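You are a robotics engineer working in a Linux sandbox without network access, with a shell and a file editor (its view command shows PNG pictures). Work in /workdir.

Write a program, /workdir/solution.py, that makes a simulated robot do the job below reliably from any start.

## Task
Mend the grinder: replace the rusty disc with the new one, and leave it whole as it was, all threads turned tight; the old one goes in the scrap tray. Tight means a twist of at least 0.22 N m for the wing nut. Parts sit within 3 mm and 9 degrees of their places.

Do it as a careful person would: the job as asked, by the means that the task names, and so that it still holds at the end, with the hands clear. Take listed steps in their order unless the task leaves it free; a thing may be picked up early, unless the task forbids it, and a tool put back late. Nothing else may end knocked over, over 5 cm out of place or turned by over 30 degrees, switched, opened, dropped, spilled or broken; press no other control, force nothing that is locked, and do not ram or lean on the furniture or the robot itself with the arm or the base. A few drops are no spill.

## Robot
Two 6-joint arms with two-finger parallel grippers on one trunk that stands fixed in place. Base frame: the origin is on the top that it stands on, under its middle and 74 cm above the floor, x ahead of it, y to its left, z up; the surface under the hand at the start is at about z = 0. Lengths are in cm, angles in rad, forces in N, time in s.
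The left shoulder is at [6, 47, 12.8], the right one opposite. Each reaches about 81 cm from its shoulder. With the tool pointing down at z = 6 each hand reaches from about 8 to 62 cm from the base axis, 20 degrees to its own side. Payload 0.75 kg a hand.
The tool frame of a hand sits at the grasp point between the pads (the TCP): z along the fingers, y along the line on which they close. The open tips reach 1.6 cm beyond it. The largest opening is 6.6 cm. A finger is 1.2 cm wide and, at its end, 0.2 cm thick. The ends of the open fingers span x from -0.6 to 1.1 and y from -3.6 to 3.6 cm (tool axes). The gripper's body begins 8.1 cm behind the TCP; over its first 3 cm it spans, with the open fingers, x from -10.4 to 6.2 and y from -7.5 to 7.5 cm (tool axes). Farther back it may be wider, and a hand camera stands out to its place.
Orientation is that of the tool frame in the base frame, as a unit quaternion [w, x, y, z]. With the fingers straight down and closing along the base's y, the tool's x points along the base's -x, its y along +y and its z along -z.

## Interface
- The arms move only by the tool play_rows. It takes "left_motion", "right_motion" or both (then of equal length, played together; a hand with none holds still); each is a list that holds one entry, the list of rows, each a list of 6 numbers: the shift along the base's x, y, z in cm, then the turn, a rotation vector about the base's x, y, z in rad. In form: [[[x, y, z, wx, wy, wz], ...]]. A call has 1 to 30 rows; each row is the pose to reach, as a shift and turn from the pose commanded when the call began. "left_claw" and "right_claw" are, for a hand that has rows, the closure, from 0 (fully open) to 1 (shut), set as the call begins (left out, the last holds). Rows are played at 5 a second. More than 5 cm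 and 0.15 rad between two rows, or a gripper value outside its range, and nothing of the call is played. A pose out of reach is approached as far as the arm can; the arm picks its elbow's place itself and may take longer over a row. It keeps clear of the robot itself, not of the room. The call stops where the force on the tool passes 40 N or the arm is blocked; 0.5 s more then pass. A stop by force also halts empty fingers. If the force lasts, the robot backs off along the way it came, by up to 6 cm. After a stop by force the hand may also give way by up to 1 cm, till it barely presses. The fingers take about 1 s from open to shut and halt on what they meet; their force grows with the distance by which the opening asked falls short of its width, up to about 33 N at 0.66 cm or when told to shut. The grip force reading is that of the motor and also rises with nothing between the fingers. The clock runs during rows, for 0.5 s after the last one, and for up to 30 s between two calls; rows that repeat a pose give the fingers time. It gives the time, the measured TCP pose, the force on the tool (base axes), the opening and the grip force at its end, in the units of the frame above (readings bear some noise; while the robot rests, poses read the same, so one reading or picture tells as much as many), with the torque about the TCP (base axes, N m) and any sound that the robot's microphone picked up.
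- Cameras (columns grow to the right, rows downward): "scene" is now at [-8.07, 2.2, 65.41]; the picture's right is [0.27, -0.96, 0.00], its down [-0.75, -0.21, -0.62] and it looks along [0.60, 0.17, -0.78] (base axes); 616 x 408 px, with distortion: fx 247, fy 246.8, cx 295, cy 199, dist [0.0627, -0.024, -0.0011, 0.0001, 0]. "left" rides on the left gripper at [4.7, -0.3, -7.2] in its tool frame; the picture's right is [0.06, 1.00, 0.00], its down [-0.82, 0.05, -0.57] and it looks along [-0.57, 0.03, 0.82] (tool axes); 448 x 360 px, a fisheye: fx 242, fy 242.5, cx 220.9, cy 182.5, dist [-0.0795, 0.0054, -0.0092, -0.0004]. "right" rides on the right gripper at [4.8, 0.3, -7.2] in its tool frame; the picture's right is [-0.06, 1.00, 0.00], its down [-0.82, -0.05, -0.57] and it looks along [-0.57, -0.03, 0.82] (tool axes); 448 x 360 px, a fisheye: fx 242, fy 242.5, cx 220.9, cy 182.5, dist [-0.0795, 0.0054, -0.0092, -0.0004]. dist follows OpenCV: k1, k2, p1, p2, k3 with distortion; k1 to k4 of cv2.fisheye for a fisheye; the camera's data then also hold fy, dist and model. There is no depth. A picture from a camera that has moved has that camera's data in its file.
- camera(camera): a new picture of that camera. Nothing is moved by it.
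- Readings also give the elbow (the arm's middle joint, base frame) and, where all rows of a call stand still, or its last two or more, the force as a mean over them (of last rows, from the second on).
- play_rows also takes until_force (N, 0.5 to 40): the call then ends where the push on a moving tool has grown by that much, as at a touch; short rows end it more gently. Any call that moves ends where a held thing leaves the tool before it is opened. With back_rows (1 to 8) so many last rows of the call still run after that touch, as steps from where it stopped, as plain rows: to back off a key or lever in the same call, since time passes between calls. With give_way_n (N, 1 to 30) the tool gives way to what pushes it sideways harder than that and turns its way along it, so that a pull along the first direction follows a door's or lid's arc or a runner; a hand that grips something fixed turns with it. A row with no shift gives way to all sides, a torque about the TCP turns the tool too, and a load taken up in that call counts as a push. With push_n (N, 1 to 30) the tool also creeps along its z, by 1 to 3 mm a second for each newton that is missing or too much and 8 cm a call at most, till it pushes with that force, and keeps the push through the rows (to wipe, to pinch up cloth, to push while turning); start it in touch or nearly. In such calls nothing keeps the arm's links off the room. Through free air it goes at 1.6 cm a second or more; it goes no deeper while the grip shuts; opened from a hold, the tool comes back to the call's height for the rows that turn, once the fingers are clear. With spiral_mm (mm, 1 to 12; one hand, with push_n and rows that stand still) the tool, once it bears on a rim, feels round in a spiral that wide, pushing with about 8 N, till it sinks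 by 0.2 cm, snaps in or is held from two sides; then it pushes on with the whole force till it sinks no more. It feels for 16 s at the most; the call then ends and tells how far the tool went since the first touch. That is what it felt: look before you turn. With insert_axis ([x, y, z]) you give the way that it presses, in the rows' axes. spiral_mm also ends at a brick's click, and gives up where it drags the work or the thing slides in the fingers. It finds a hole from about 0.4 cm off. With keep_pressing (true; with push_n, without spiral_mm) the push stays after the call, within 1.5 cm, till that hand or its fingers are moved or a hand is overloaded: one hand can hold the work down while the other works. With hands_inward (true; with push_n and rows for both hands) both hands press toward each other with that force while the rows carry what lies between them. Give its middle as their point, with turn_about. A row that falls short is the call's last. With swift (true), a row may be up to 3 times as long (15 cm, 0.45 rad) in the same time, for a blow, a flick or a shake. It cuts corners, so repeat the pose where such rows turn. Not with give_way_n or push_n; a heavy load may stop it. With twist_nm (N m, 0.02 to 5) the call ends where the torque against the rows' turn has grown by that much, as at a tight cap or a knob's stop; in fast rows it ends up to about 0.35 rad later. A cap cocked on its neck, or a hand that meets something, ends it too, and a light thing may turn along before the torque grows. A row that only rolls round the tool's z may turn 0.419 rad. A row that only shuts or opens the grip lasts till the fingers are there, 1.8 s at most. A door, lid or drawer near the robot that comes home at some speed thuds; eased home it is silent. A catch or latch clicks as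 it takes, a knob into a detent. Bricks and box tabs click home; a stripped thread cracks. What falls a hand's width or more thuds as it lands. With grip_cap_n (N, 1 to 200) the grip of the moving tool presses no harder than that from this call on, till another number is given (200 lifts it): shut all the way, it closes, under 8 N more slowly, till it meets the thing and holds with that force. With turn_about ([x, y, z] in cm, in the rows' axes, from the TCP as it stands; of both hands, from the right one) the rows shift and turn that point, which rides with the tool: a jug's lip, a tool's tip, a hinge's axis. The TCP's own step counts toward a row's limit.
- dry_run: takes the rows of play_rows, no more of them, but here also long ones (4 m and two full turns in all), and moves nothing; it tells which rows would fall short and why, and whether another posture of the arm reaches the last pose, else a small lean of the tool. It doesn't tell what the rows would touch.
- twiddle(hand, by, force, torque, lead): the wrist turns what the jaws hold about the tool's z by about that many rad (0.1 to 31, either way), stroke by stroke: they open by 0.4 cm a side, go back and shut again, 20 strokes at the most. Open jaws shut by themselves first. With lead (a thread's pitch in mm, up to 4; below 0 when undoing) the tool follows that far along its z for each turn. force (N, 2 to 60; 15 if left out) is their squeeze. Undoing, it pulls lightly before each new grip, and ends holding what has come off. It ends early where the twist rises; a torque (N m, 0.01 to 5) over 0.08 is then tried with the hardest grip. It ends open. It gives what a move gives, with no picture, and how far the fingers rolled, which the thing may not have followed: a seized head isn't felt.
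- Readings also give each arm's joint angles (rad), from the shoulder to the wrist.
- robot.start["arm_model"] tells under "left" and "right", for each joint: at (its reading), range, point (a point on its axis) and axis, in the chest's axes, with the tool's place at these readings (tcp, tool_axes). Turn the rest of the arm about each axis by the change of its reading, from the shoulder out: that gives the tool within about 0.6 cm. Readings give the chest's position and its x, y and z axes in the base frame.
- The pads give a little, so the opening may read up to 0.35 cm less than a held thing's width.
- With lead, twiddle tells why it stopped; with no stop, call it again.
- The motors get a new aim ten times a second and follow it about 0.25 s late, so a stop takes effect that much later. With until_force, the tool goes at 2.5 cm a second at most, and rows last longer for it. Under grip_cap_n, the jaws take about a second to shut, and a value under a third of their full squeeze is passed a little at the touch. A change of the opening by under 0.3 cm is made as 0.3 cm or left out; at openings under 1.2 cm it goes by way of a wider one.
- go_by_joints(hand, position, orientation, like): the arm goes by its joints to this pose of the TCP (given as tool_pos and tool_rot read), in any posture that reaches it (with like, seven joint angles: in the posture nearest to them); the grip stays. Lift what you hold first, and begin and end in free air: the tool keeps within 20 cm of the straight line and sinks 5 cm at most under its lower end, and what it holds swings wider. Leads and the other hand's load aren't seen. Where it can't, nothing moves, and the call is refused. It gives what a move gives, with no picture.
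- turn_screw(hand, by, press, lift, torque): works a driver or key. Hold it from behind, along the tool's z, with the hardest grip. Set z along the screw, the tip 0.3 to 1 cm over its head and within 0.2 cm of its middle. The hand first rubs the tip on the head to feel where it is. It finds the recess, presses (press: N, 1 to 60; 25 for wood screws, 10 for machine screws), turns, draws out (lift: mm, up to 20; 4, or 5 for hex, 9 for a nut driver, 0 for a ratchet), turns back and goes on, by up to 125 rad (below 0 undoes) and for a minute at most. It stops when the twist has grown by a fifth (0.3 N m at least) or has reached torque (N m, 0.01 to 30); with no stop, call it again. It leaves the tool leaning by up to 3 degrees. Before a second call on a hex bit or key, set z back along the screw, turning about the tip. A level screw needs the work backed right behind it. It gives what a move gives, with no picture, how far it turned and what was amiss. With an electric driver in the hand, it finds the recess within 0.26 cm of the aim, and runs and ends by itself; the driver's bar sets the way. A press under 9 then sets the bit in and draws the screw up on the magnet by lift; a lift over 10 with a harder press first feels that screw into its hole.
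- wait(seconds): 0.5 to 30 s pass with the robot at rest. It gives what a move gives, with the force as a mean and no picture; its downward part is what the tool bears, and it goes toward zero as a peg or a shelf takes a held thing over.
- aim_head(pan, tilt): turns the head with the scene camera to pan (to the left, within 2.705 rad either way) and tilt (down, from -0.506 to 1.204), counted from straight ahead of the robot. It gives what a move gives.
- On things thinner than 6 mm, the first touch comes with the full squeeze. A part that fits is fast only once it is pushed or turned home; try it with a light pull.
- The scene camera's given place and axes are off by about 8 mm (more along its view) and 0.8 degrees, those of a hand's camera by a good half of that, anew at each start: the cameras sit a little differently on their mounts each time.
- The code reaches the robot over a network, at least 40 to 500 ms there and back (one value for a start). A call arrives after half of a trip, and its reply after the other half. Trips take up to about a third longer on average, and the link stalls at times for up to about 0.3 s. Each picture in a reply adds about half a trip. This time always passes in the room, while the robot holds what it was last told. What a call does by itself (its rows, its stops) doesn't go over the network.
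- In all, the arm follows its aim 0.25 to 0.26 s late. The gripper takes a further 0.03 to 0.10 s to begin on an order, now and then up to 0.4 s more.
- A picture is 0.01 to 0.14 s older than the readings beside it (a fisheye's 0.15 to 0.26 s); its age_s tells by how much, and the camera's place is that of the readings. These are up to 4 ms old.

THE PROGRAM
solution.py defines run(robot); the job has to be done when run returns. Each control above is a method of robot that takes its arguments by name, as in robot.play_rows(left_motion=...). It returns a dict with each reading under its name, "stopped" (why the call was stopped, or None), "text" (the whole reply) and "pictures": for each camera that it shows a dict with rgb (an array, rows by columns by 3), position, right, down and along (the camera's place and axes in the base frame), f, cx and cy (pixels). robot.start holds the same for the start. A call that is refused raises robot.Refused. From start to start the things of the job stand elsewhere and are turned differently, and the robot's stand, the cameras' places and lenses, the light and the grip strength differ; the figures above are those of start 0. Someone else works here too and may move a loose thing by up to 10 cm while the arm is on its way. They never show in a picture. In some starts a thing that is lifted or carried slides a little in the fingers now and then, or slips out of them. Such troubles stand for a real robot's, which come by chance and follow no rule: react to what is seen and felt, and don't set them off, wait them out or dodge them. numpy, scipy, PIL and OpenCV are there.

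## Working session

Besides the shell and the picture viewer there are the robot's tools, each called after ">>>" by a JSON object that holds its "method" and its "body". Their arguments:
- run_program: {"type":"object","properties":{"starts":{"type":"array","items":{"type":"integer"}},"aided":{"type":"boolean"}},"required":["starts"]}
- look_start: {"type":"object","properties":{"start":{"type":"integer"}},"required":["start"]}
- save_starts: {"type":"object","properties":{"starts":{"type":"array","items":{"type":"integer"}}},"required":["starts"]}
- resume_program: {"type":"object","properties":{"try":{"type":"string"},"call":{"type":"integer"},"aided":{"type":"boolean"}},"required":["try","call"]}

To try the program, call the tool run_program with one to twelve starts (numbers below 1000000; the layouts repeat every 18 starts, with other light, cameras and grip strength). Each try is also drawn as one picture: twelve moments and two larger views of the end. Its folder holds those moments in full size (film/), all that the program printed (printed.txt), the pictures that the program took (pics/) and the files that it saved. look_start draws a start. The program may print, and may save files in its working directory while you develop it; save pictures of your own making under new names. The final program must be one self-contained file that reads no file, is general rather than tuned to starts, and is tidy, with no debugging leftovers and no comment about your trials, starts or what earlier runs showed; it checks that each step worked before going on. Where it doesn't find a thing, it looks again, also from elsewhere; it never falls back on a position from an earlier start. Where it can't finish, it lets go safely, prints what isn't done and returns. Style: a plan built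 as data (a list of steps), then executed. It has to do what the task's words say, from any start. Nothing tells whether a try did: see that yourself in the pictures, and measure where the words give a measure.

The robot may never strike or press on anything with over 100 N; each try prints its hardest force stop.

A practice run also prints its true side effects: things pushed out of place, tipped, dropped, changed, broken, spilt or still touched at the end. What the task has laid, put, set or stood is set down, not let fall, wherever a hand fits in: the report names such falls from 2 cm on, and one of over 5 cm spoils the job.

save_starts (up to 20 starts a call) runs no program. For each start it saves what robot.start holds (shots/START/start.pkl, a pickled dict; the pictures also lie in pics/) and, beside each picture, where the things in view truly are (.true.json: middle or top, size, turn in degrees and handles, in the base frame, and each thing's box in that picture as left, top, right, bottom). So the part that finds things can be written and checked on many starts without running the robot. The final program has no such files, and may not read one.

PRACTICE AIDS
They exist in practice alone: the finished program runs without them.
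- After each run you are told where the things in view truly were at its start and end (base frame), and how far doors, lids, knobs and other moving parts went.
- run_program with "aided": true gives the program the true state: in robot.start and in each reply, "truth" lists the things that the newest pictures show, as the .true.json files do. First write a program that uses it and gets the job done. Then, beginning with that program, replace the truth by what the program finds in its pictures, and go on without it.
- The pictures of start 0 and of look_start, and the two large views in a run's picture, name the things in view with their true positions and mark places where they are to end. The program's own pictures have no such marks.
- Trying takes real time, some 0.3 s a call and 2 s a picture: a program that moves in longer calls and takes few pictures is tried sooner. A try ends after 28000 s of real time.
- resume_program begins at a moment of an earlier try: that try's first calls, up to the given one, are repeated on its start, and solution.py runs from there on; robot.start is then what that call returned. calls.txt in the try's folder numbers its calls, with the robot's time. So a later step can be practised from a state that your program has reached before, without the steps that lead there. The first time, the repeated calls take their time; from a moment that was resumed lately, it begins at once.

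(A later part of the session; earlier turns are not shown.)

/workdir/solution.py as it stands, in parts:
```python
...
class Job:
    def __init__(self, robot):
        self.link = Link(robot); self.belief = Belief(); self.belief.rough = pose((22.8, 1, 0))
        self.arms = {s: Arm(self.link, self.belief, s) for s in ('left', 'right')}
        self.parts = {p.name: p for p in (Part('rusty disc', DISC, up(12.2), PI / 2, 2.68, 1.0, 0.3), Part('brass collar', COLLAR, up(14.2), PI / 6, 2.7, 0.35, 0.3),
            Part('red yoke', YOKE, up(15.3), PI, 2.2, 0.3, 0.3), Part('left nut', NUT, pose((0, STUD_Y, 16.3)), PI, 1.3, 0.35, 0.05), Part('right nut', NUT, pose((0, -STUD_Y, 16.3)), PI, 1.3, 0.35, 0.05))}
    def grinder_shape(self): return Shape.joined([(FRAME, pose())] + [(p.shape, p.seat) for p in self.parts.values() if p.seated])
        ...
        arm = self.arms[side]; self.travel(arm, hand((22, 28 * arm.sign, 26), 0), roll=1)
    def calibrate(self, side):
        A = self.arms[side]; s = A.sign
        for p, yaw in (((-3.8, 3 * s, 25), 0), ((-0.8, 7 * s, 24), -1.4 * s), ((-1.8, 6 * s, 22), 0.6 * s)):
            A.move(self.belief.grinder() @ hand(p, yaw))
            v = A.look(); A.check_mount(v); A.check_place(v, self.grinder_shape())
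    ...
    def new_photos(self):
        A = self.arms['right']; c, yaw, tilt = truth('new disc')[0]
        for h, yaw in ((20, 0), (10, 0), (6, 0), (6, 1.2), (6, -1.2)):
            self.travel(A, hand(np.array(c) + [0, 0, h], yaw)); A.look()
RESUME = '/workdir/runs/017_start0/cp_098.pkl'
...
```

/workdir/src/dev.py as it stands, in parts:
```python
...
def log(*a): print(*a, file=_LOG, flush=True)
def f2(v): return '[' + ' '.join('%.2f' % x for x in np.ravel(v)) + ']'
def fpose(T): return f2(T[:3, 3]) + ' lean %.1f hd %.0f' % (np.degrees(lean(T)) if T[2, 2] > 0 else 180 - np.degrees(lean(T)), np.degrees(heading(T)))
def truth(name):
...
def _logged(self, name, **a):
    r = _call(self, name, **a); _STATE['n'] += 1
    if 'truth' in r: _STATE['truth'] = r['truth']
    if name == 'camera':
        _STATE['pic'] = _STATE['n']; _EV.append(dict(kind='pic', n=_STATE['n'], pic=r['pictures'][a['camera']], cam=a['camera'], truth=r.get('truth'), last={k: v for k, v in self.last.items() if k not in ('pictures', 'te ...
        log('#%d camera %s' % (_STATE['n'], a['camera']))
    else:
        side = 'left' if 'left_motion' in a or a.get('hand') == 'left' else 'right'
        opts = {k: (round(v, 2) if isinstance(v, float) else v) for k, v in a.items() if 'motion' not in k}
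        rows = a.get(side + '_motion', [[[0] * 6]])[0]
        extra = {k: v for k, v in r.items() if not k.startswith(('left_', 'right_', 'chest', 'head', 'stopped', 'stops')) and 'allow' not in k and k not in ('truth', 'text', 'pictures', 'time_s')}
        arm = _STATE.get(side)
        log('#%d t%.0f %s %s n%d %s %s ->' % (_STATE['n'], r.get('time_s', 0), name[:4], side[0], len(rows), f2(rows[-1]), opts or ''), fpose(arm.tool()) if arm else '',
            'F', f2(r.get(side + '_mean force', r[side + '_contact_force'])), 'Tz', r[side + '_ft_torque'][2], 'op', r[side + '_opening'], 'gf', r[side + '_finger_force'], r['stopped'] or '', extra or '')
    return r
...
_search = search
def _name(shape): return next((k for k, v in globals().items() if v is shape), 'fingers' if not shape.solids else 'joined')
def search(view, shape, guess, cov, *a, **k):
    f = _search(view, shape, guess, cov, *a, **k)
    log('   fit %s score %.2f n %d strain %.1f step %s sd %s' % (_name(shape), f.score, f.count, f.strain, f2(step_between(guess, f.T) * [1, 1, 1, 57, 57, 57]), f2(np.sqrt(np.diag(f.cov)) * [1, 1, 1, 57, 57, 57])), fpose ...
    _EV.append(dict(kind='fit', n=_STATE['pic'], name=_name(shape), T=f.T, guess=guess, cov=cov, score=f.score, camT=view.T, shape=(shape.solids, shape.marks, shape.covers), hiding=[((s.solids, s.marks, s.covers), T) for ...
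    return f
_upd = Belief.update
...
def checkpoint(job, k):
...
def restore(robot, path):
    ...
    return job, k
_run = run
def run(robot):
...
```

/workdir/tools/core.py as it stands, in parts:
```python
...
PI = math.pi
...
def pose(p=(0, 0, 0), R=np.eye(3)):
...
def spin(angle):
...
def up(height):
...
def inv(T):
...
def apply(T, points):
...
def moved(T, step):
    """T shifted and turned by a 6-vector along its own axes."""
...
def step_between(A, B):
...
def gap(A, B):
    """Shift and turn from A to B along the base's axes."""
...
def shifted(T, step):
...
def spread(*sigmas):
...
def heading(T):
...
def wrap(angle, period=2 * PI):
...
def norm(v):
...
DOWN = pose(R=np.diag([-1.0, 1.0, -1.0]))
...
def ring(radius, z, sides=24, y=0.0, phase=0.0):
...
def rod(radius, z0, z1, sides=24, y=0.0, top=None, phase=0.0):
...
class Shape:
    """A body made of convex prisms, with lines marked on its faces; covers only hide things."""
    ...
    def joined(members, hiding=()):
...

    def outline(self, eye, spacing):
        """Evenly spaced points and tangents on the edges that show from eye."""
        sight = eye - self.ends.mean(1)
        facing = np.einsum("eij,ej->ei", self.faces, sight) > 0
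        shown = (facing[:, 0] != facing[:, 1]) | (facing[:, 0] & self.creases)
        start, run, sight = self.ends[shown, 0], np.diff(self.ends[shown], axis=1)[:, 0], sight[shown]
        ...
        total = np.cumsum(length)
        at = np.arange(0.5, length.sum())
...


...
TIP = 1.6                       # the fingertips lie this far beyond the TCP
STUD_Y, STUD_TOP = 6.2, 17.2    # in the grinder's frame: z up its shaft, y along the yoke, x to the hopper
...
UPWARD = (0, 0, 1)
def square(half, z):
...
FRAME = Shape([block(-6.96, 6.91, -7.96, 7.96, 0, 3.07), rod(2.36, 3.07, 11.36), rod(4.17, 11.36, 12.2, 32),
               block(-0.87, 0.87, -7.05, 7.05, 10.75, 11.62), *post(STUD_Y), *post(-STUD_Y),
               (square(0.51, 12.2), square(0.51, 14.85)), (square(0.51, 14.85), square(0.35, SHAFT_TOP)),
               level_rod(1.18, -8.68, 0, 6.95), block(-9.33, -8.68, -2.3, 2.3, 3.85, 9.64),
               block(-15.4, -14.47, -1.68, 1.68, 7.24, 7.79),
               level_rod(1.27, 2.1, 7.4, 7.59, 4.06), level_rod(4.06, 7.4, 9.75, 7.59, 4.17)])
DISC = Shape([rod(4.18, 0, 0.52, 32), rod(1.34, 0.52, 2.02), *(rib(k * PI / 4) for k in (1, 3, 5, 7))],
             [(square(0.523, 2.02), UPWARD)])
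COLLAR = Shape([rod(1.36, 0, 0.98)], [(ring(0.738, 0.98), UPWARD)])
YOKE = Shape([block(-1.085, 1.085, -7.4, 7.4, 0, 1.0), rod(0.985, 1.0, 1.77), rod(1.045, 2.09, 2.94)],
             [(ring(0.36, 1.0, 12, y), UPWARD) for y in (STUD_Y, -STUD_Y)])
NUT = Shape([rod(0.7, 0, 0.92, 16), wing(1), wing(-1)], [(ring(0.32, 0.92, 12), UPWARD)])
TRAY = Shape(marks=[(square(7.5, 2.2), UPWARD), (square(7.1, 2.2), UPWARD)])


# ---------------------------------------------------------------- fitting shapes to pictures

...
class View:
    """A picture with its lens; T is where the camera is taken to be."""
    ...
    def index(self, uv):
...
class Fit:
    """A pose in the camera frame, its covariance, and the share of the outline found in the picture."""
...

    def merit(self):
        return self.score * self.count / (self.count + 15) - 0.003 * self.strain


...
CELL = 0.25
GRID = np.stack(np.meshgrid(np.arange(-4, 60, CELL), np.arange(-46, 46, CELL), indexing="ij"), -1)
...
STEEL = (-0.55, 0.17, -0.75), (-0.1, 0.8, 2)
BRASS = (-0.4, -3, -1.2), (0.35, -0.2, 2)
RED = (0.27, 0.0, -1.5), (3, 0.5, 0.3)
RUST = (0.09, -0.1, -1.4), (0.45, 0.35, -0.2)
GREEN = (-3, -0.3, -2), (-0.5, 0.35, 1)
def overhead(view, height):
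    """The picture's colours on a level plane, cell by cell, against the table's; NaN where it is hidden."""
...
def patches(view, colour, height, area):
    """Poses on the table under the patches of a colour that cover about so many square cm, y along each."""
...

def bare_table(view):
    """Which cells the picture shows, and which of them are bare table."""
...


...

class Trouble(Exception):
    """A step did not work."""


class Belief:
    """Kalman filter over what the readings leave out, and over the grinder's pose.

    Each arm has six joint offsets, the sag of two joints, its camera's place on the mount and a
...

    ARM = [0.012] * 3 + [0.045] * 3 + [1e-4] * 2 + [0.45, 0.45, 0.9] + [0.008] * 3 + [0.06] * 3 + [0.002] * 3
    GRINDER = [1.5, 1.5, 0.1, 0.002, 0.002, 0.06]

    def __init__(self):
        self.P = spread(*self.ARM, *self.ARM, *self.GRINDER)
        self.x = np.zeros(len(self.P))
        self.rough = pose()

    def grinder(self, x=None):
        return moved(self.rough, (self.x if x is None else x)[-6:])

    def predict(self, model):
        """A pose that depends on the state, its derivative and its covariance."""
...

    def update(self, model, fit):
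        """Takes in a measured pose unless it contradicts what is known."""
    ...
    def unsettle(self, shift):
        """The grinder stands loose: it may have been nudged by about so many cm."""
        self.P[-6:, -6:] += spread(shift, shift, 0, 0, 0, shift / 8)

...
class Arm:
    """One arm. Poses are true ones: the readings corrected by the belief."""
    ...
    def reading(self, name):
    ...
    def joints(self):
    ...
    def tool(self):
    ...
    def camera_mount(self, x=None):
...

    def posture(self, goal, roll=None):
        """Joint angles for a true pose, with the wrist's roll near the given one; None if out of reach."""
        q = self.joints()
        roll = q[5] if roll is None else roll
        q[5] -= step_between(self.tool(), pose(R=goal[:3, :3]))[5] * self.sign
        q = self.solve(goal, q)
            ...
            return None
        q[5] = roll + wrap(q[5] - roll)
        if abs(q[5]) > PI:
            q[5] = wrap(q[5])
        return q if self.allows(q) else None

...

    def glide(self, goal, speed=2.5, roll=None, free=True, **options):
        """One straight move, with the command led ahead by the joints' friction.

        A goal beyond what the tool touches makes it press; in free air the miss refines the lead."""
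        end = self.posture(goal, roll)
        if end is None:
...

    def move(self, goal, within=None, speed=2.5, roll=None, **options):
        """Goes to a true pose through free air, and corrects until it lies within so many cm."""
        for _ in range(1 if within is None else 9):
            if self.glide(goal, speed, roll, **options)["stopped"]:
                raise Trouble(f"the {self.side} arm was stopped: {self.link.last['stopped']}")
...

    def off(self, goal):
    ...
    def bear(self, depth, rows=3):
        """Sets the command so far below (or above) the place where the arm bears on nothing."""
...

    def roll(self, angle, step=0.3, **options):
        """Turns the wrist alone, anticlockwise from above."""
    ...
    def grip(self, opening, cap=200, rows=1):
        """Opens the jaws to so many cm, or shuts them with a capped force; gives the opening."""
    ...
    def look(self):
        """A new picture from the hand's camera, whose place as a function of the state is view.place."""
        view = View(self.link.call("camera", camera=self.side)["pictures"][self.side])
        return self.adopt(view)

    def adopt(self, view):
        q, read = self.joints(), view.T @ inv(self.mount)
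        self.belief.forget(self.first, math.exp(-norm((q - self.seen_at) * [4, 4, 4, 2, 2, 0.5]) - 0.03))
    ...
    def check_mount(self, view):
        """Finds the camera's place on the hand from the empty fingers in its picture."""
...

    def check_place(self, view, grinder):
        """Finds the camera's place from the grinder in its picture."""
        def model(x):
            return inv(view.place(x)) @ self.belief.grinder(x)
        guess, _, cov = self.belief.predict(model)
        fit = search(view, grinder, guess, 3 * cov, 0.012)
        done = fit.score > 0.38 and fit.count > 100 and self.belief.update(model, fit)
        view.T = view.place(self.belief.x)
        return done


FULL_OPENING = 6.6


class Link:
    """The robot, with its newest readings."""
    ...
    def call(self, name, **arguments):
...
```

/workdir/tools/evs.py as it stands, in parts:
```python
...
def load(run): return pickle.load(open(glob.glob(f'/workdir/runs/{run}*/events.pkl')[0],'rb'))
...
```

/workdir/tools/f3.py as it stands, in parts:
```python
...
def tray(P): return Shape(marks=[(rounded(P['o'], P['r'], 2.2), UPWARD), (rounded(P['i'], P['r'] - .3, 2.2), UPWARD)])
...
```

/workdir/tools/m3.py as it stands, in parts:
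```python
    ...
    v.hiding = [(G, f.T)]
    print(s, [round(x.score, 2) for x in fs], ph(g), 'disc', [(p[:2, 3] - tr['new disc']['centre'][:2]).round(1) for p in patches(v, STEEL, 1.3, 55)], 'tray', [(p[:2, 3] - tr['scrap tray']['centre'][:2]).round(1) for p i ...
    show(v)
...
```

View /workdir/view/a.png

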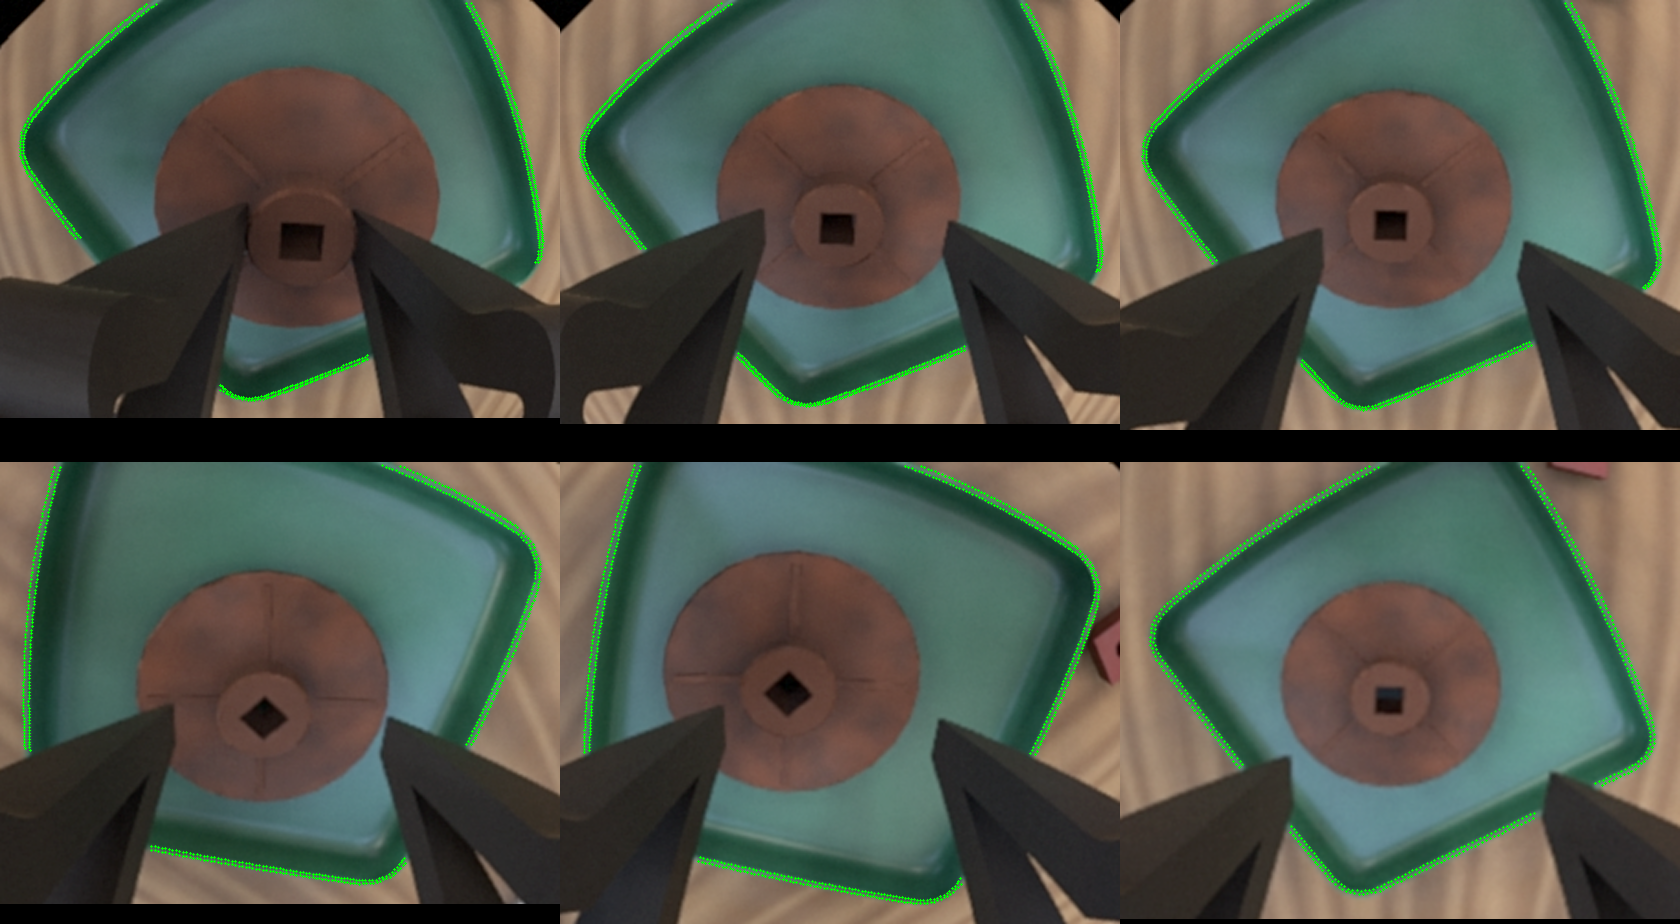

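```bash
cd /workdir && python3 - <<'EOF'
import re
p='src/b2_parts.py'; s=open(p).read()
s=s.replace('''TRAY = Shape(marks=[(square(7.5, 2.2), UPWARD), (square(7.1, 2.2), UPWARD)])
''','''TRAY = Shape(marks=[(np.vstack([apply(spin(k * PI / 2), ring(1.5, 2.2, 12)[:4] + [6, 6, 0]) for k in range(4)]), UPWARD)])
ROBOT = Shape([rod(6, 0, 12, 12), rod(3.5, 12, 45, 12),
               *(tuple(face + [6, 0, 0] for face in rod(9.5, 0, 13, 12, y)) for y in (47, -47))])
''')
open(p,'w').write(s)

p='src/b_shapes.py'; s=open(p).read()
s=s.replace('''    def outline(self, eye, spacing):''','''    def clearance(self, points):
        """About how far the nearest of the points stays outside."""
        return min((points @ normals.T - offsets).max(1).min() for normals, offsets, _, _ in self.hulls)

    def outline(self, eye, spacing):''')
open(p,'w').write(s)

p='src/c2_table.py'; s=open(p).read()
s=s[:s.index('def bare_table')]+'''def room_on_table(view):
    """For each cell, the distance to the nearest one that is not seen to be bare table."""
    cells = overhead(view, 0)
    seen = np.isfinite(cells[..., 0])
    red, blue, light = np.moveaxis(np.nan_to_num(cells), 2, 0)

    def near(values, reach):
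        return cv2.GaussianBlur(values, (0, 0), reach / CELL)
    bare = seen & (np.abs(near(red, 0.6)) < 0.09) & (np.abs(near(blue, 0.6)) < 0.11) & (near(light, 0.6) > -0.8)
    bare &= near(red - 0.2 * light, 1.3) > -0.07
    return cv2.distanceTransform(np.pad(bare, 1).astype(np.uint8), cv2.DIST_L2, 5)[1:-1, 1:-1] * CELL
'''
open(p,'w').write(s)

p='src/d_arm.py'; s=open(p).read()
s=s.replace('''and over the grinder's pose.
''','''over the grinder's pose and over that of one loose thing.
''').replace("leave out, over","leave out, over")
s=s.replace('''    GRINDER = [1.5, 1.5, 0.1, 0.002, 0.002, 0.06]

    def __init__(self):
        self.P = spread(*self.ARM, *self.ARM, *self.GRINDER)
        self.x = np.zeros(len(self.P))
        self.rough = pose()

    def grinder(self, x=None):
        return moved(self.rough, (self.x if x is None else x)[-6:])
''','''    SLOTS = {"grinder": slice(40, 46), "thing": slice(46, 52)}

    def __init__(self):
        self.P = spread(*self.ARM, *self.ARM, *[1] * 12)
        self.x = np.zeros(len(self.P))
        self.anchors = {slot: pose() for slot in self.SLOTS}

    def expect(self, slot, T, cov):
        """Starts afresh on the pose of the grinder or of the thing."""
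        own = self.SLOTS[slot]
        self.x[own], self.P[own], self.P[:, own] = 0, 0, 0
        self.P[own, own], self.anchors[slot] = cov, T

    def place(self, slot, x=None):
        return moved(self.anchors[slot], (self.x if x is None else x)[self.SLOTS[slot]])
''')
s=s.replace('''        self.P[-6:, -6:] += spread(shift, shift, 0, 0, 0, shift / 8)''','''        own = self.SLOTS["grinder"]
        self.P[own, own] += spread(shift, shift, 0, 0, 0, shift / 8)''')
s=s.replace('''    def posture(self, goal, roll=None):
        """Joint angles for a true pose, with the wrist's roll near the given one; None if out of reach."""
        q = self.joints()
        roll = q[5] if roll is None else roll
''','''    def posture(self, goal):
        """Joint angles for a true pose; None if it is out of reach."""
        q = self.joints()
''')
s=s.replace('''        q[5] = roll + wrap(q[5] - roll)
        if abs(q[5]) > PI:
            q[5] = wrap(q[5])
''','''        q[5] = wrap(q[5])
''')
s=s.replace("speed=2.5, roll=None, free","speed=2.5, free").replace("self.posture(goal, roll)","self.posture(goal)").replace("speed=2.5, roll=None, **options):\n        \"\"\"Goes","speed=2.5):\n        \"\"\"Goes").replace("self.glide(goal, speed, roll, **options)","self.glide(goal, speed)")
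s=s.replace('''    def check_place(self, view, grinder):
        """Finds the camera's place from the grinder in its picture."""
        def model(x):
            return inv(view.place(x)) @ self.belief.grinder(x)
        guess, _, cov = self.belief.predict(model)
        fit = search(view, grinder, guess, 3 * cov, 0.012)
        done = fit.score > 0.38 and fit.count > 100 and self.belief.update(model, fit)
        view.T = view.place(self.belief.x)
        return done


FULL_OPENING = 6.6
''','''    def sight(self, view, slot, shape, spacing):
        """Finds the grinder or the thing in the picture, which tells on its place and on the camera's."""
        def model(x):
            return inv(view.place(x)) @ self.belief.place(slot, x)
        guess, _, cov = self.belief.predict(model)
        fit = search(view, shape, guess, 3 * cov, spacing)
        done = fit.is_good() and self.belief.update(model, fit)
        view.T = view.place(self.belief.x)
        return done
''')
s=s.replace('''class Trouble(Exception):''','''FULL_OPENING = 6.6


class Trouble(Exception):''')
s=s.replace('''    def roll(self, angle, step=0.3, **options):''','''    def comes_free(self):
        """Whether what the jaws hold follows a light upward pull."""
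        start = self.tool()[2, 3]
        self.bear(-0.5)
        if self.tool()[2, 3] - start > 0.15:
            return True
        self.bear(0)
        return False

    def wound(self):
        """The wrist's commanded roll, anticlockwise from above."""
        return self.sign * self.told[5]

    def roll(self, angle, step=0.3, **options):''')
s=s.replace('''        view = View(self.link.call("camera", camera=self.side)["pictures"][self.side])
        return self.adopt(view)

    def adopt(self, view):
''','''        view = View(self.link.call("camera", camera=self.side)["pictures"][self.side])
''')
open(p,'w').write(s)

p='src/c_vision.py'; s=open(p).read()
s=s.replace('''    def merit(self):''','''    def is_good(self):
        return self.score > 0.4 and self.count > 40

    def merit(self):''')
open(p,'w').write(s)
EOF
cat > src/e_job.py <<'EOF'


# ---------------------------------------------------------------- the things of the job

CRUISE = 23         # height of the TCP at which hand and load clear the grinder
HOVER = 6           # height over a grasp from which the hand looks at it
PITCH, THREAD = 0.1, 0.6
TIGHT = 0.33        # N m, well over the 0.22 that are asked for
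WRIST = 2.85        # how far the wrist is wound either way
HAND = np.array([(x, y, -8.1) for x in np.linspace(-10.4, 6.2, 9) for y in np.linspace(-7.5, 7.5, 9)]
                + [(x * (0.6 + 1.8 * t), y * (2.6 + 3 * t), TIP - 7 * t)
                   for x in (1, -1) for y in (1, -1) for t in np.linspace(0, 1, 5)])


class Thing:
    """Something to be found. A turn by period leaves it the same; patch is its colour, height and area."""

    def __init__(self, name, shape, period, patch, spacing, tilt=0.02):
        self.name, self.shape, self.period, self.patch, self.spacing = name, shape, period, patch, spacing
        self.lie = spread(0.6, 0.6, 0.4, tilt, tilt, 0.15)
        self.place = None


class Part(Thing):
    """A part of the grinder, which meets its shaft or stud at the height entry over its seat.

    The jaws close on its width, their tips so high over its foot and its axis so far ahead in the tool."""

    def __init__(self, name, side, looks, seat, entry, width, tips, ahead, seated=True):
        super().__init__(name, *looks)
        self.side, self.seat, self.entry, self.width, self.seated = side, seat, entry, width, seated
        self.grasp = inv(spin(PI / 2) @ pose((ahead, 0, tips + TIP)) @ DOWN)
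        self.threaded = self.shape is NUT
        self.opening = 5.0 if self.threaded else width + 1.8
        self.rise = 0.0
        self.arm = self.seen = None

    def hold(self):
        """Its pose in the tool that holds it."""
        return self.arm.camera_mount() @ self.seen


def all_parts():
    nut = NUT, PI, (STEEL, 1, 1.5), 0.005
    return [Part("new disc", "right", (DISC, PI / 2, (STEEL, 1.3, 55), 0.008, 0.12), up(12.2), 2.9, 2.7, 1.05, 0.3, False),
            Part("rusty disc", "left", (DISC, PI / 2, (RUST, 0.7, 55), 0.008, 0.12), up(12.2), 2.9, 2.7, 1.05, 0.3),
            Part("brass collar", "right", (COLLAR, 0, (BRASS, 1, 4.5), 0.006), up(14.2), 0.9, 2.6, 0.35, 0.3),
            Part("red yoke", "left", (YOKE, PI, (RED, 1, 30), 0.008), up(15.3), 1.9, 2.15, 0.3, 0.3),
            Part("left nut", "left", nut, pose((0, STUD_Y, 16.3)), 0.9, 1.25, 0.35, 0.05),
            Part("right nut", "right", nut, pose((0, -STUD_Y, 16.3)), 0.9, 1.25, 0.35, 0.05)]


def hand(p, yaw):
    return pose(p) @ spin(yaw) @ DOWN


def tool_for(place, hold, yaw, period=0):
    """The tool's pose that has a part at a place, turned about it by whole periods to head nearest to yaw."""
    turn = wrap(yaw - heading(place @ inv(hold)))
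    return place @ spin(round(turn / period) * period if period else turn) @ inv(hold)


def levelled(T, z=None):
    return pose((T[0, 3], T[1, 3], T[2, 3] if z is None else z)) @ spin(heading(T))


def apart(A, B):
    return norm(A[:2, 3] - B[:2, 3])


class Job:
    """The steps of the plan. Each starts from whatever state it finds, so it can be tried again."""

    def __init__(self, robot):
        self.link, self.belief = Link(robot), Belief()
        self.arms = {side: Arm(self.link, self.belief, side) for side in ("left", "right")}
        self.parts = {part.name: part for part in all_parts()}
        self.tray = Thing("scrap tray", TRAY, PI / 2, (GREEN, 1.2, 225), 0.01)
        self.out = set(self.arms)

    def grinder(self):
        return self.belief.place("grinder")

    def grinder_shape(self, without=None):
        return Shape.joined([(FRAME, pose())] + [(part.shape, up(part.rise) @ part.seat)
                                                 for part in self.parts.values() if part.seated and part is not without])

    def obstacles(self):
        return Shape.joined([(self.grinder_shape(), self.grinder()), (ROBOT, pose())])

    def seat(self, part, height=0.0):
        return self.grinder() @ up(part.rise + height) @ part.seat

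    def side_on(self, arm):
        """The heading at which the hand's camera looks along the yoke from the arm's own side."""
        return heading(self.grinder()) - arm.sign * PI / 2

    # ------------------------------------------------------------ getting about

    def travel(self, arm, goal, within=None):
        """Goes straight where that is clear, else up, across and down."""
        now = arm.tool()
        if apart(now, goal) > 1.5:
            obstacles, top = self.obstacles(), max(now[2, 3], goal[2, 3], HOVER + 1)
            start, end = (up(top - T[2, 3]) @ T for T in (now, goal))
            if top < CRUISE and any(obstacles.clearance(apply(shifted(start, t * gap(start, end)), HAND)) < 3
                                    for t in np.linspace(0.15, 0.85, 8)):
                top = CRUISE
            top = min(top, CRUISE)
            if now[2, 3] < top - 1:
                arm.move(up(top - now[2, 3]) @ now)
            if goal[2, 3] < top - 1:
                arm.move(up(top - goal[2, 3]) @ goal)
        arm.move(goal, within)

    def park(self, side):
        if side in self.out:
            self.travel(self.arms[side], hand((22, 28 * self.arms[side].sign, 26), 0))
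            self.out.discard(side)

    def use(self, side):
        """The arm of that side, with the other one out of its way."""
        self.park("left" if side == "right" else "right")
        self.out.add(side)
        return self.arms[side]

    def withdraw(self):
        for side in self.arms:
            self.park(side)

    # ------------------------------------------------------------ looking

    def scene(self):
        return View(self.link.call("camera", camera="scene")["pictures"]["scene"])

    def grinder_in(self, view, guesses, cov):
        shape = self.grinder_shape()
        fits = [search(view, shape, inv(view.T) @ T, cov, 0.008) for T in guesses]
        return max(fits, key=Fit.merit, default=Fit(pose(), cov))

    def find_grinder(self):
        """Finds it by its red yoke with the scene camera, which looks about if need be."""
        for pan, tilt in ((0, 1.0), (0.5, 0.9), (-0.5, 0.9), (0, 0.7)):
            self.link.call("aim_head", pan=pan, tilt=tilt)
            view = self.scene()
            guesses = [T @ spin(turn) for T in patches(view, RED, 16, 30) for turn in (0, PI)]
            fit = self.grinder_in(view, guesses, spread(1, 1, 0.8, 0.015, 0.015, 0.06))
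            if fit.is_good():
                self.belief.expect("grinder", levelled(view.T @ fit.T, 0), spread(1.3, 1.3, 0.1, 0.002, 0.002, 0.03))
                return
        raise Trouble("the grinder is nowhere to be seen")

    def calibrate(self, side):
        """Learns how the arm and its camera truly stand from three views of the grinder."""
        arm, good = self.use(side), 0
        arm.grip(FULL_OPENING)
        for x, y, z, yaw in ((-3.8, 3, 25, 0), (-0.8, 7, 24, -1.4), (-1.8, 6, 22.5, 0.6)):
            arm.move(self.grinder() @ hand((x, y * arm.sign, z), yaw * arm.sign))
            view = arm.look()
            good += arm.check_mount(view) & arm.sight(view, "grinder", self.grinder_shape(), 0.012)
        if good < 2:
            raise Trouble(f"the {side} hand's camera does not make out the grinder")

    def check_grinder(self, arm, view, without=None):
        if not arm.sight(view, "grinder", self.grinder_shape(without), 0.012):
            self.belief.unsettle(1.0)
            if not arm.sight(view, "grinder", self.grinder_shape(without), 0.012):
                raise Trouble("the grinder is not where it was")

    def overview(self):
        """A picture of the table from the scene camera, put right by the grinder in it."""
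        view = self.scene()
        fit = self.grinder_in(view, [self.grinder()], spread(1.2, 1.2, 1, 0.012, 0.012, 0.015))
        if fit.is_good():
            view.T = pose(self.grinder()[:3, 3] - (view.T @ fit.T)[:3, 3]) @ view.T
        view.hiding.append((self.obstacles(), inv(view.T)))
        return view

    def check_hold(self, part):
        """A picture from the hand that holds the part, which tells how it now lies in the jaws."""
        view = part.arm.look()
        fit = search(view, part.shape, part.seen, spread(0.12, 0.12, 0.12, 0.03, 0.03, 0.08), part.spacing)
        if not fit.is_good():
            fit = search(view, part.shape, part.seen, spread(0.4, 0.4, 0.4, 0.15, 0.15, 0.25), part.spacing, 8000)
        if not fit.is_good():
            raise Trouble(f"the {part.name} is not to be seen in the hand")
        part.seen = fit.T
        view.hiding.append((part.shape, fit.T))
        return view

    def look(self, arm):
        held = [part for part in self.parts.values() if part.arm is arm]
        return self.check_hold(held[0]) if held else arm.look()

    def best_fit(self, view, thing, place, cov):
        """The thing's pose in a picture near a place, however it is turned there."""
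        turns = np.arange(0, thing.period or 0.1, 0.3)
        return max((search(view, thing.shape, inv(view.T) @ place @ spin(turn), cov, thing.spacing, 1500, 2)
                    for turn in turns), key=Fit.merit)

    def leads(self, thing):
        """Places where a loose thing may be: where it was, then patches of its colour in ever wider views."""
        last = thing.place

        def nearest(view):
            others = [p.place for p in self.parts.values() if p is not thing and p.place is not None and p.shape is NUT]
            found = [T for T in patches(view, *thing.patch) if all(apart(T, other) > 2 for other in others)]
            return sorted(found, key=lambda T: apart(T, self.grinder() if last is None else last))[:3]
        if last is not None:
            yield last
        yield from nearest(self.overview())
        for x, y in ((20, 22), (36, 22), (20, -22), (36, -22), (42, 0)):
            arm = self.use("left" if y > 0 else "right")
            self.travel(arm, hand((x, y, CRUISE), 0))
            view = self.look(arm)
            view.hiding.append((self.obstacles(), inv(view.T)))
            yield from nearest(view)

    def find(self, thing, arm=None):
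        """Brings a hand over a loose thing and makes that the belief's thing; gives the arm."""
        for place in self.leads(thing):
            seeker = arm or self.arms["left" if place[1, 3] > self.grinder()[1, 3] else "right"]
            goal = self.clear_pose(seeker, [hand(place[:3, 3] + [0, 0, 2 + HOVER + extra], yaw)
                                            for extra in (0, 5, 13) for yaw in (0, 1, -1)])
            if goal is None:
                continue
            self.travel(self.use(seeker.side), goal)
            view = self.look(seeker)
            for guess in [place] + [T for T in patches(view, *thing.patch) if apart(T, place) < 12][:3]:
                fit = self.best_fit(view, thing, guess, thing.lie)
                if fit.is_good():
                    self.belief.expect("thing", levelled(view.T @ fit.T, guess[2, 3]), thing.lie)
                    if seeker.sight(view, "thing", thing.shape, thing.spacing):
                        thing.place = self.belief.place("thing")
                        return seeker
        raise Trouble(f"the {thing.name} is nowhere to be seen")

    def clear_pose(self, arm, poses, margin=0.5):
        """The first of the tool poses that the arm reaches with the hand clear of grinder and robot."""
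        obstacles = self.obstacles()
        return next((T for T in poses if obstacles.clearance(apply(T, HAND)) > margin and arm.posture(T) is not None), None)

    # ------------------------------------------------------------ taking

    def fetch(self, part):
        """Has the part in a hand, from its seat or from wherever it lies; gives the arm."""
        if part.arm is None:
            if not part.seated:
                self.pick_up(part)
            elif part.threaded:
                self.unscrew(part)
            else:
                arm = self.reach_for(part, self.side_on(self.arms[part.side]))
                self.take(arm, part, self.seat(part), part.entry + 0.8)
        return part.arm

    def reach_for(self, part, yaw):
        """Brings the open jaws round a part on the grinder."""
        arm = self.use(part.side)

        def goal(height):
            return tool_for(self.seat(part, height), part.grasp, yaw, part.period)
        arm.grip(part.opening)
        self.belief.unsettle(0.15)
        self.travel(arm, goal(3))
        view = arm.look()
        self.check_grinder(arm, view)
        if part.threaded:
            fit = self.best_fit(view, part, self.seat(part), spread(0.05, 0.05, 0.15, 0.01, 0.01, 0.15))
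            if not fit.is_good():
                raise Trouble(f"the {part.name} is not on its stud")
            part.seat = part.seat @ spin(heading(inv(self.seat(part)) @ view.T @ fit.T))
        arm.move(goal(1.2), 0.15, 1)
        self.check_grinder(arm, arm.look())
        arm.move(goal(0), 0.12, 0.5)
        return arm

    def pinch(self, arm, part):
        if abs(arm.grip(0, 30) - part.width) > 0.45:
            raise Trouble(f"the jaws did not close on the {part.name}")

    def take(self, arm, part, place, height):
        """Shuts the jaws on a part at a place and lifts it straight up."""
        self.pinch(arm, part)
        hold = inv(arm.tool()) @ place
        hold[1, 3] = 0
        part.arm, part.seen, part.seated, part.rise = arm, inv(arm.camera_mount()) @ hold, False, 0.0
        if arm.glide(up(height) @ arm.tool(), 0.4, free=False, until_force=18)["stopped"]:
            raise Trouble(f"the {part.name} did not come up")
        part.place = None

    def pick_up(self, part):
        arm = self.find(part)
        turns = np.arange(-PI, PI, part.period or PI / 4)
        grasps = sorted((tool_for(part.place, part.grasp, yaw, part.period) for yaw in turns), key=lambda T: abs(heading(T)))
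        grasp = self.clear_pose(arm, grasps)
        grasp = self.clear_pose(arm, grasps, -2) if grasp is None else grasp
        if grasp is None:
            raise Trouble(f"the hand cannot get at the {part.name}")

        def goal(height):
            return tool_for(self.belief.place("thing") @ up(height), part.grasp, heading(grasp), part.period)
        arm.grip(part.opening)
        self.travel(arm, goal(3))
        for height, within in ((1.2, 0.15), (0, 0.1)):
            if not arm.sight(arm.look(), "thing", part.shape, part.spacing):
                raise Trouble(f"the {part.name} is no longer where it was")
            arm.move(goal(height), within, 0.6)
        self.take(arm, part, self.belief.place("thing"), 3)

    def regrip(self, arm, part, back):
        """Opens the jaws round a nut, winds the wrist half a turn back, and follows the nut along its thread."""
        arm.grip(part.opening)
        arm.roll(back, 0.4)
        goal = tool_for(self.seat(part), part.grasp, heading(arm.tool()))
        if arm.off(goal) > 0.25:
            arm.move(goal, 0.15, 0.5)

    def unscrew(self, part):
        arm = self.reach_for(part, heading(self.grinder()) - PI / 2)
        while arm.wound() + PI > WRIST:
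            arm.roll(-PI, 0.4)
        for _ in range(24):
            self.pinch(arm, part)
            if arm.roll(PI, twist_nm=0.45)["stopped"]:
                raise Trouble(f"the {part.name} does not turn")
            part.rise = min(part.rise + PITCH / 2, THREAD)
            if part.rise > THREAD - 0.01 and arm.comes_free():
                return self.take(arm, part, arm.tool() @ part.grasp @ spin(-0.35), 2)
            self.regrip(arm, part, -PI)
        raise Trouble(f"the {part.name} does not come off")

    # ------------------------------------------------------------ putting down

    def free_spot(self, arm, part):
        """The bare spot nearest to the grinder where the hand can set the part down and take it up again."""
        room = room_on_table(self.overview())
        if part.shape is YOKE:
            room = cv2.erode(room, np.ones((round(13 / CELL), 1), np.uint8))
        points, room = GRID[::4, ::4].reshape(-1, 2), room[::4, ::4].ravel()
        for other in self.parts.values():
            if other.place is not None:
                room = np.minimum(room, np.linalg.norm(points - other.place[:2, 3], axis=1) - 3)
        away = points - self.grinder()[:2, 3]
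        cost = np.linalg.norm(away, axis=1) - 4 * np.minimum(room, 5)
        for k in np.argsort(cost):
            if room[k] > 2.5 and away[k, 1] * arm.sign > 0 and points[k, 0] > 9:
                if all(self.clear_pose(arm, [hand((*points[k], 2), yaw)]) is not None for yaw in (0, 0.5, -0.5)):
                    return pose((*points[k], 0))
        raise Trouble(f"there is no room to lay the {part.name} down")

    def let_go(self, part):
        """Takes the weight off the hand, opens the jaws and draws up; gives a picture from there."""
        arm, part.place = part.arm, part.arm.tool() @ part.hold()
        arm.bear(0)
        arm.grip(part.opening)
        part.arm = None
        arm.move(up(3.5) @ arm.tool(), speed=1)
        return arm.look()

    def set_down(self, part, spot):
        arm = part.arm
        self.travel(arm, tool_for(up(1.5) @ spot, part.hold(), 0), 0.6)
        self.check_hold(part)
        touched = arm.glide(tool_for(up(-0.9) @ spot, part.hold(), 0), 0.25, free=False, until_force=5)["stopped"]
        if not touched or abs((arm.tool() @ part.hold())[2, 3] - spot[2, 3]) > 0.7:
            raise Trouble(f"the {part.name} did not meet the level it was to rest on")
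        view = self.let_go(part)
        fit = search(view, part.shape, inv(view.T) @ part.place, part.lie, part.spacing)
        if not fit.is_good():
            raise Trouble(f"the {part.name} does not lie as it was put")
        part.place = levelled(view.T @ fit.T, part.place[2, 3])

    def lay_aside(self, name):
        part = self.parts[name]
        self.set_down(part, self.free_spot(self.fetch(part), part))

    def scrap(self, name):
        part = self.parts[name]
        self.find(self.tray, self.fetch(part))
        self.set_down(part, levelled(self.tray.place, 0.4))

    # ------------------------------------------------------------ putting back

    def bring_over(self, part, yaw, period, depth):
        """Lines the part up over its shaft or stud and lowers it; gives its height over the seat."""
        arm = part.arm

        def goal(height):
            return tool_for(self.seat(part, height), part.hold(), yaw, period)
        self.belief.unsettle(0.15)
        self.travel(arm, goal(part.entry + 1.5))
        for height, within in ((0.6, 0.15), (0.25, 0.07)):
            self.check_grinder(arm, self.check_hold(part))
            arm.move(goal(part.entry + height), within, 0.5)
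        arm.glide(goal(depth), 0.2, free=False, until_force=6)
        return (inv(self.seat(part)) @ arm.tool() @ part.hold())[2, 3]

    def check_seat(self, arm, part, view):
        self.check_grinder(arm, view, part)
        view.hiding.append((self.grinder_shape(part), inv(view.T) @ self.grinder() @ up(-0.15)))
        seat = inv(view.T) @ self.seat(part)
        fit = search(view, part.shape, seat, spread(0.2, 0.2, 0.4, 0.05, 0.05, 0.08), part.spacing)
        miss = step_between(seat, fit.T)
        return fit.is_good() and norm(miss[:2]) < 0.25 and abs(miss[2]) < 0.3 and norm(miss[3:5]) < 0.08

    def fit(self, name):
        part = self.parts[name]
        arm = self.fetch(part)
        if self.bring_over(part, self.side_on(arm), part.period, -0.5) > 0.4:
            raise Trouble(f"the {part.name} does not go down on to its seat")
        part.seated = self.check_seat(arm, part, self.let_go(part))
        if not part.seated:
            raise Trouble(f"the {part.name} does not sit right")
        part.place = None

    def start_thread(self, part):
        arm = self.fetch(part)
        wound = arm.sign * arm.posture(tool_for(self.seat(part, 2), part.hold(), 0))[5]
        self.bring_over(part, WRIST - wound, 0, THREAD - 0.4)
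        arm.bear(0.25)
        arm.roll(-WRIST - arm.wound(), twist_nm=0.2)
        if arm.comes_free():
            raise Trouble(f"the {part.name} did not take the thread")
        part.arm, part.seated, part.rise = None, True, THREAD - PITCH

    def screw_on(self, name):
        part = self.parts[name]
        if part.seated:
            arm = self.reach_for(part, heading(self.grinder()) + PI / 2)
        else:
            self.start_thread(part)
            arm = self.arms[part.side]
            self.regrip(arm, part, PI)
        for _ in range(24):
            self.pinch(arm, part)
            idle = arm.reading("ft_torque")[2]
            if arm.roll(-WRIST - arm.wound(), twist_nm=0.15)["stopped"]:
                while arm.reading("ft_torque")[2] - idle < TIGHT and arm.wound() > -WRIST:
                    arm.roll(-0.1)
                if arm.reading("ft_torque")[2] - idle >= TIGHT:
                    break
            part.rise = max(part.rise - PITCH / 2, 0)
            self.regrip(arm, part, PI)
        else:
            raise Trouble(f"the {part.name} does not come tight")
        part.rise = 0.0
        arm.roll(0.15)
        arm.grip(part.opening)
        arm.move(up(3.5) @ arm.tool(), speed=1)
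        view = arm.look()
        fit = self.best_fit(view, part, self.seat(part), spread(0.1, 0.1, 0.3, 0.03, 0.03, 0.15))
        part.seat = part.seat @ spin(heading(inv(self.seat(part)) @ view.T @ fit.T))
        if not self.check_seat(arm, part, view):
            raise Trouble(f"the {part.name} is tight but not down on the yoke")

    # ------------------------------------------------------------ after a mishap

    def recover(self):
        """Notes what has left the hand, frees the jaws of what is not to be held, and draws the hand up."""
        for side in sorted(self.out):
            arm = self.arms[side]
            for part in self.parts.values():
                if part.arm is arm and arm.grip(0, 30) < 0.2:
                    part.arm, part.place = None, levelled(arm.tool(), 0)
            if not any(part.arm is arm for part in self.parts.values()):
                arm.bear(0)
                arm.grip(5)
            if arm.tool()[2, 3] < CRUISE - 1:
                arm.move(up(min(4, CRUISE - arm.tool()[2, 3])) @ arm.tool(), speed=0.6)


PLAN = [("withdraw",), ("find_grinder",), ("calibrate", "left"), ("calibrate", "right"),
        ("lay_aside", "right nut"), ("lay_aside", "left nut"), ("lay_aside", "red yoke"), ("lay_aside", "brass collar"),
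        ("scrap", "rusty disc"),
        ("fit", "new disc"), ("fit", "brass collar"), ("fit", "red yoke"),
        ("screw_on", "left nut"), ("screw_on", "right nut"),
        ("withdraw",)]
ATTEMPTS = 5


def carry_out(job, step):
    action, *arguments = step
    for attempt in range(ATTEMPTS):
        try:
            if attempt:
                job.recover()
            getattr(job, action)(*arguments)
            return True
        except Trouble as trouble:
            print(f"{' '.join(step)}: {trouble}")
    return False


def run(robot):
    job = Job(robot)
    for done, step in enumerate(PLAN):
        if not carry_out(job, step):
            print("Not done:", "; ".join(" ".join(rest) for rest in PLAN[done:]))
            return
    print("The grinder is mended.")
EOF
python3 - <<'EOF'
p='/workdir/src/dev.py'; s=open(p).read()
s=s[:s.index('_run = run')]+'''import builtins
def print(*a): builtins.print(*a); log('!!!', *a)
def _wrap(name):
    f = getattr(Job, name)
    def g(self, *a, **k):
        log('> %s %s' % (name, ' '.join(x.name if isinstance(x, Thing) else x if isinstance(x, str) else '' for x in a)))
        r = f(self, *a, **k)
        if name in ('bring_over', 'check_seat', 'free_spot', 'let_go', 'take', 'start_thread', 'regrip', 'screw_on'):
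            part = next((x for x in a if isinstance(x, Part)), None) or self.parts[a[0]]
            log('< %s' % name, fpose(r) if isinstance(r, np.ndarray) else r if not isinstance(r, View) else '', truth('wing nut' if part.threaded else part.name), truth('masa grinder'))
        return r
    setattr(Job, name, g)
for _n in 'travel reach_for take pick_up find regrip unscrew free_spot let_go set_down bring_over check_seat start_thread screw_on recover'.split(): _wrap(_n)
_bf = Job.best_fit
def _best_fit(self, view, thing, place, cov):
    global search
    keep, search = search, _search
    try: f = _bf(self, view, thing, place, cov)
    finally: search = keep
    _note(view, thing.shape, inv(view.T) @ place, cov, f, 'best'); return f
Job.best_fit = _best_fit
def run(robot):
    _STATE['truth'] = robot.start.get('truth'); t = _time.process_time()
    for k, p in robot.start.get('pictures', {}).items(): _EV.append(dict(kind='pic', n=0, pic=p, cam=k))
    try:
        job, done = restore(robot, RESUME) if RESUME else (Job(robot), -1)
        for k, step in enumerate(PLAN):
            if k > done:
                log('>>>', *step)
                if not carry_out(job, step):
                    print('FAILED', *step); break
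                checkpoint(job, k)
                if k == STOP: break
        else: print('done', job.link.last['time_s'])
    finally:
        log('cpu', _time.process_time() - t)
        if 'left' in _STATE:
            b = _STATE['left'].belief; log('belief', f2(b.x[:20] * np.r_[[57] * 6, 1e4, 1e4, 1, 1, 1, 57, 57, 57, 1, 1, 1, 57, 57, 57]), f2(b.x[20:40] * np.r_[[57] * 6, 1e4, 1e4, 1, 1, 1, 57, 57, 57, 1, 1, 1, 57, 57, 57]), fpose(b.place('grinder')))
        pickle.dump(_EV, open('events.pkl', 'wb'))
'''
s=s.replace('''    f = _search(view, shape, guess, cov, *a, **k)
    log('   fit %s score''','''    f = _search(view, shape, guess, cov, *a, **k); _note(view, shape, guess, cov, f); return f
def _note(view, shape, guess, cov, f, tag='fit'):
    log('   ' + tag + ' %s score''').replace('''for s, T in view.hiding]))
    return f''','''for s, T in view.hiding]))''').replace("fpose(view.T @ f.T) if shape.solids else ''","fpose(view.T @ f.T) if shape.solids or shape is TRAY else ''").replace("'fingers' if not shape.solids","'fingers' if not shape.solids")
open(p,'w').write(s)
EOF
cat > tools/build.sh <<'EOF'
#!/bin/bash
# build.sh final | build.sh dev [resume checkpoint] [stop step] [extra file]
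cd /workdir; cat src/a_geometry.py src/b_shapes.py src/b2_parts.py src/c_vision.py src/c2_table.py src/d_arm.py src/e_job.py > tools/core.py
cp tools/core.py solution.py
if [ "$1" != final ]; then
  cat src/dev.py >> solution.py
  r=None; [ -n "$2" -a "$2" != - ] && r="'$(ls /workdir/runs/$2)'"
  echo "RESUME = $r; STOP = ${3:-99}" >> solution.py
  [ -n "$4" ] && cat $4 >> solution.py
fi
python3 -c "import ast;ast.parse(open('solution.py').read())"; python3 -m pyflakes tools/core.py 2>/dev/null
true
EOF
tools/build.sh dev; cd tools; python3 -c "
from core import *
import pickle
class R:
    start=pickle.load(open('/workdir/shots/0/start.pkl','rb'))
j=Job(R); j.belief.expect('grinder',pose((22.8,1,0)),np.eye(6))
j.scene=lambda: View(R.start['pictures']['scene'])
import time
for s in range(18):
    R.start=pickle.load(open(f'/workdir/shots/{s}/start.pkl','rb')); t=time.time(); out=[]
    for p in j.parts.values(): p.place=None
    for n in ('right nut','left nut','red yoke','brass collar'):
        p=j.parts[n]; p.place=j.free_spot(j.arms[p.side],p); out.append(p.place[:2,3].tolist())
    v=j.overview(); print(s,out,[T[:2,3].round(1).tolist() for T in patches(v,*j.parts['new disc'].patch)], round(time.time()-t,1))
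"
```

```text
0 [[31.0, -14.0], [19.0, 15.0], [11.0, 15.0], [40.0, -9.0]] [[23.5, -28.6]] 2.7
1 [[29.0, -14.0], [22.0, 17.0], [14.0, 17.0], [14.0, -15.0]] [[8.5, -39.2], [21.0, -21.5]] 2.7
2 [[19.0, -17.0], [23.0, 16.0], [15.0, 17.0], [40.0, -8.0]] [[8.2, -39.5], [8.8, 39.5], [28.1, -20.7]] 2.6
3 [[17.0, -17.0], [22.0, 15.0], [14.0, 15.0], [35.0, -15.0]] [[7.3, -39.3], [19.0, -29.8]] 2.3
4 [[27.0, -17.0], [13.0, 14.0], [47.0, 10.0], [18.0, -17.0]] [[10.8, -40.1], [35.5, -21.1]] 2.2
5 [[33.0, -15.0], [22.0, 15.0], [14.0, 15.0], [19.0, -18.0]] [[5.7, -38.9], [8.4, 39.2], [22.6, -28.1]] 2.3
6 [[21.0, -12.0], [10.0, 16.0], [49.0, 11.0], [13.0, -11.0]] [[7.3, -39.0], [21.1, -28.3]] 2.5
7 [[15.0, -13.0], [12.0, 18.0], [47.0, 11.0], [41.0, -8.0]] [[8.5, -39.5], [32.6, -31.7]] 2.3
8 [[30.0, -14.0], [29.0, 16.0], [11.0, 17.0], [22.0, -17.0]] [[8.5, -39.3], [29.5, -32.3]] 2.4
9 [[31.0, -13.0], [23.0, 16.0], [15.0, 16.0], [19.0, -18.0]] [[6.6, -39.1], [10.5, 40.0], [34.5, -28.9]] 2.6
10 [[21.0, -15.0], [22.0, 16.0], [14.0, 17.0], [13.0, -15.0]] [[9.8, -40.0], [7.3, 38.7], [31.4, -28.4]] 2.4
11 [[21.0, -13.0], [11.0, 17.0], [49.0, 10.0], [30.0, -13.0]] [[9.1, -39.8], [30.8, -32.3]] 2.3
12 [[18.0, -15.0], [17.0, 16.0], [25.0, 17.0], [29.0, -15.0]] [[7.1, -39.0], [8.5, 39.1], [34.6, -30.9]] 2.3
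13 [[41.0, -9.0], [22.0, 15.0], [14.0, 15.0], [11.0, -20.0]] [[7.9, -38.8], [19.7, -19.7]] 2.3
14 [[14.0, -16.0], [22.0, 15.0], [14.0, 16.0], [41.0, -9.0]] [[23.2, -18.7]] 2.5
15 [[20.0, -14.0], [17.0, 17.0], [28.0, 16.0], [11.0, -14.0]] [[6.7, -38.7], [10.1, 39.5], [28.1, -18.8]] 2.9
16 [[30.0, -13.0], [12.0, 17.0], [48.0, 11.0], [18.0, -14.0]] [[8.2, -39.6], [24.6, -32.3]] 2.4
17 [[41.0, -9.0], [22.0, 15.0], [14.0, 15.0], [19.0, -20.0]] [[34.1, -18.9]] 2.4
```

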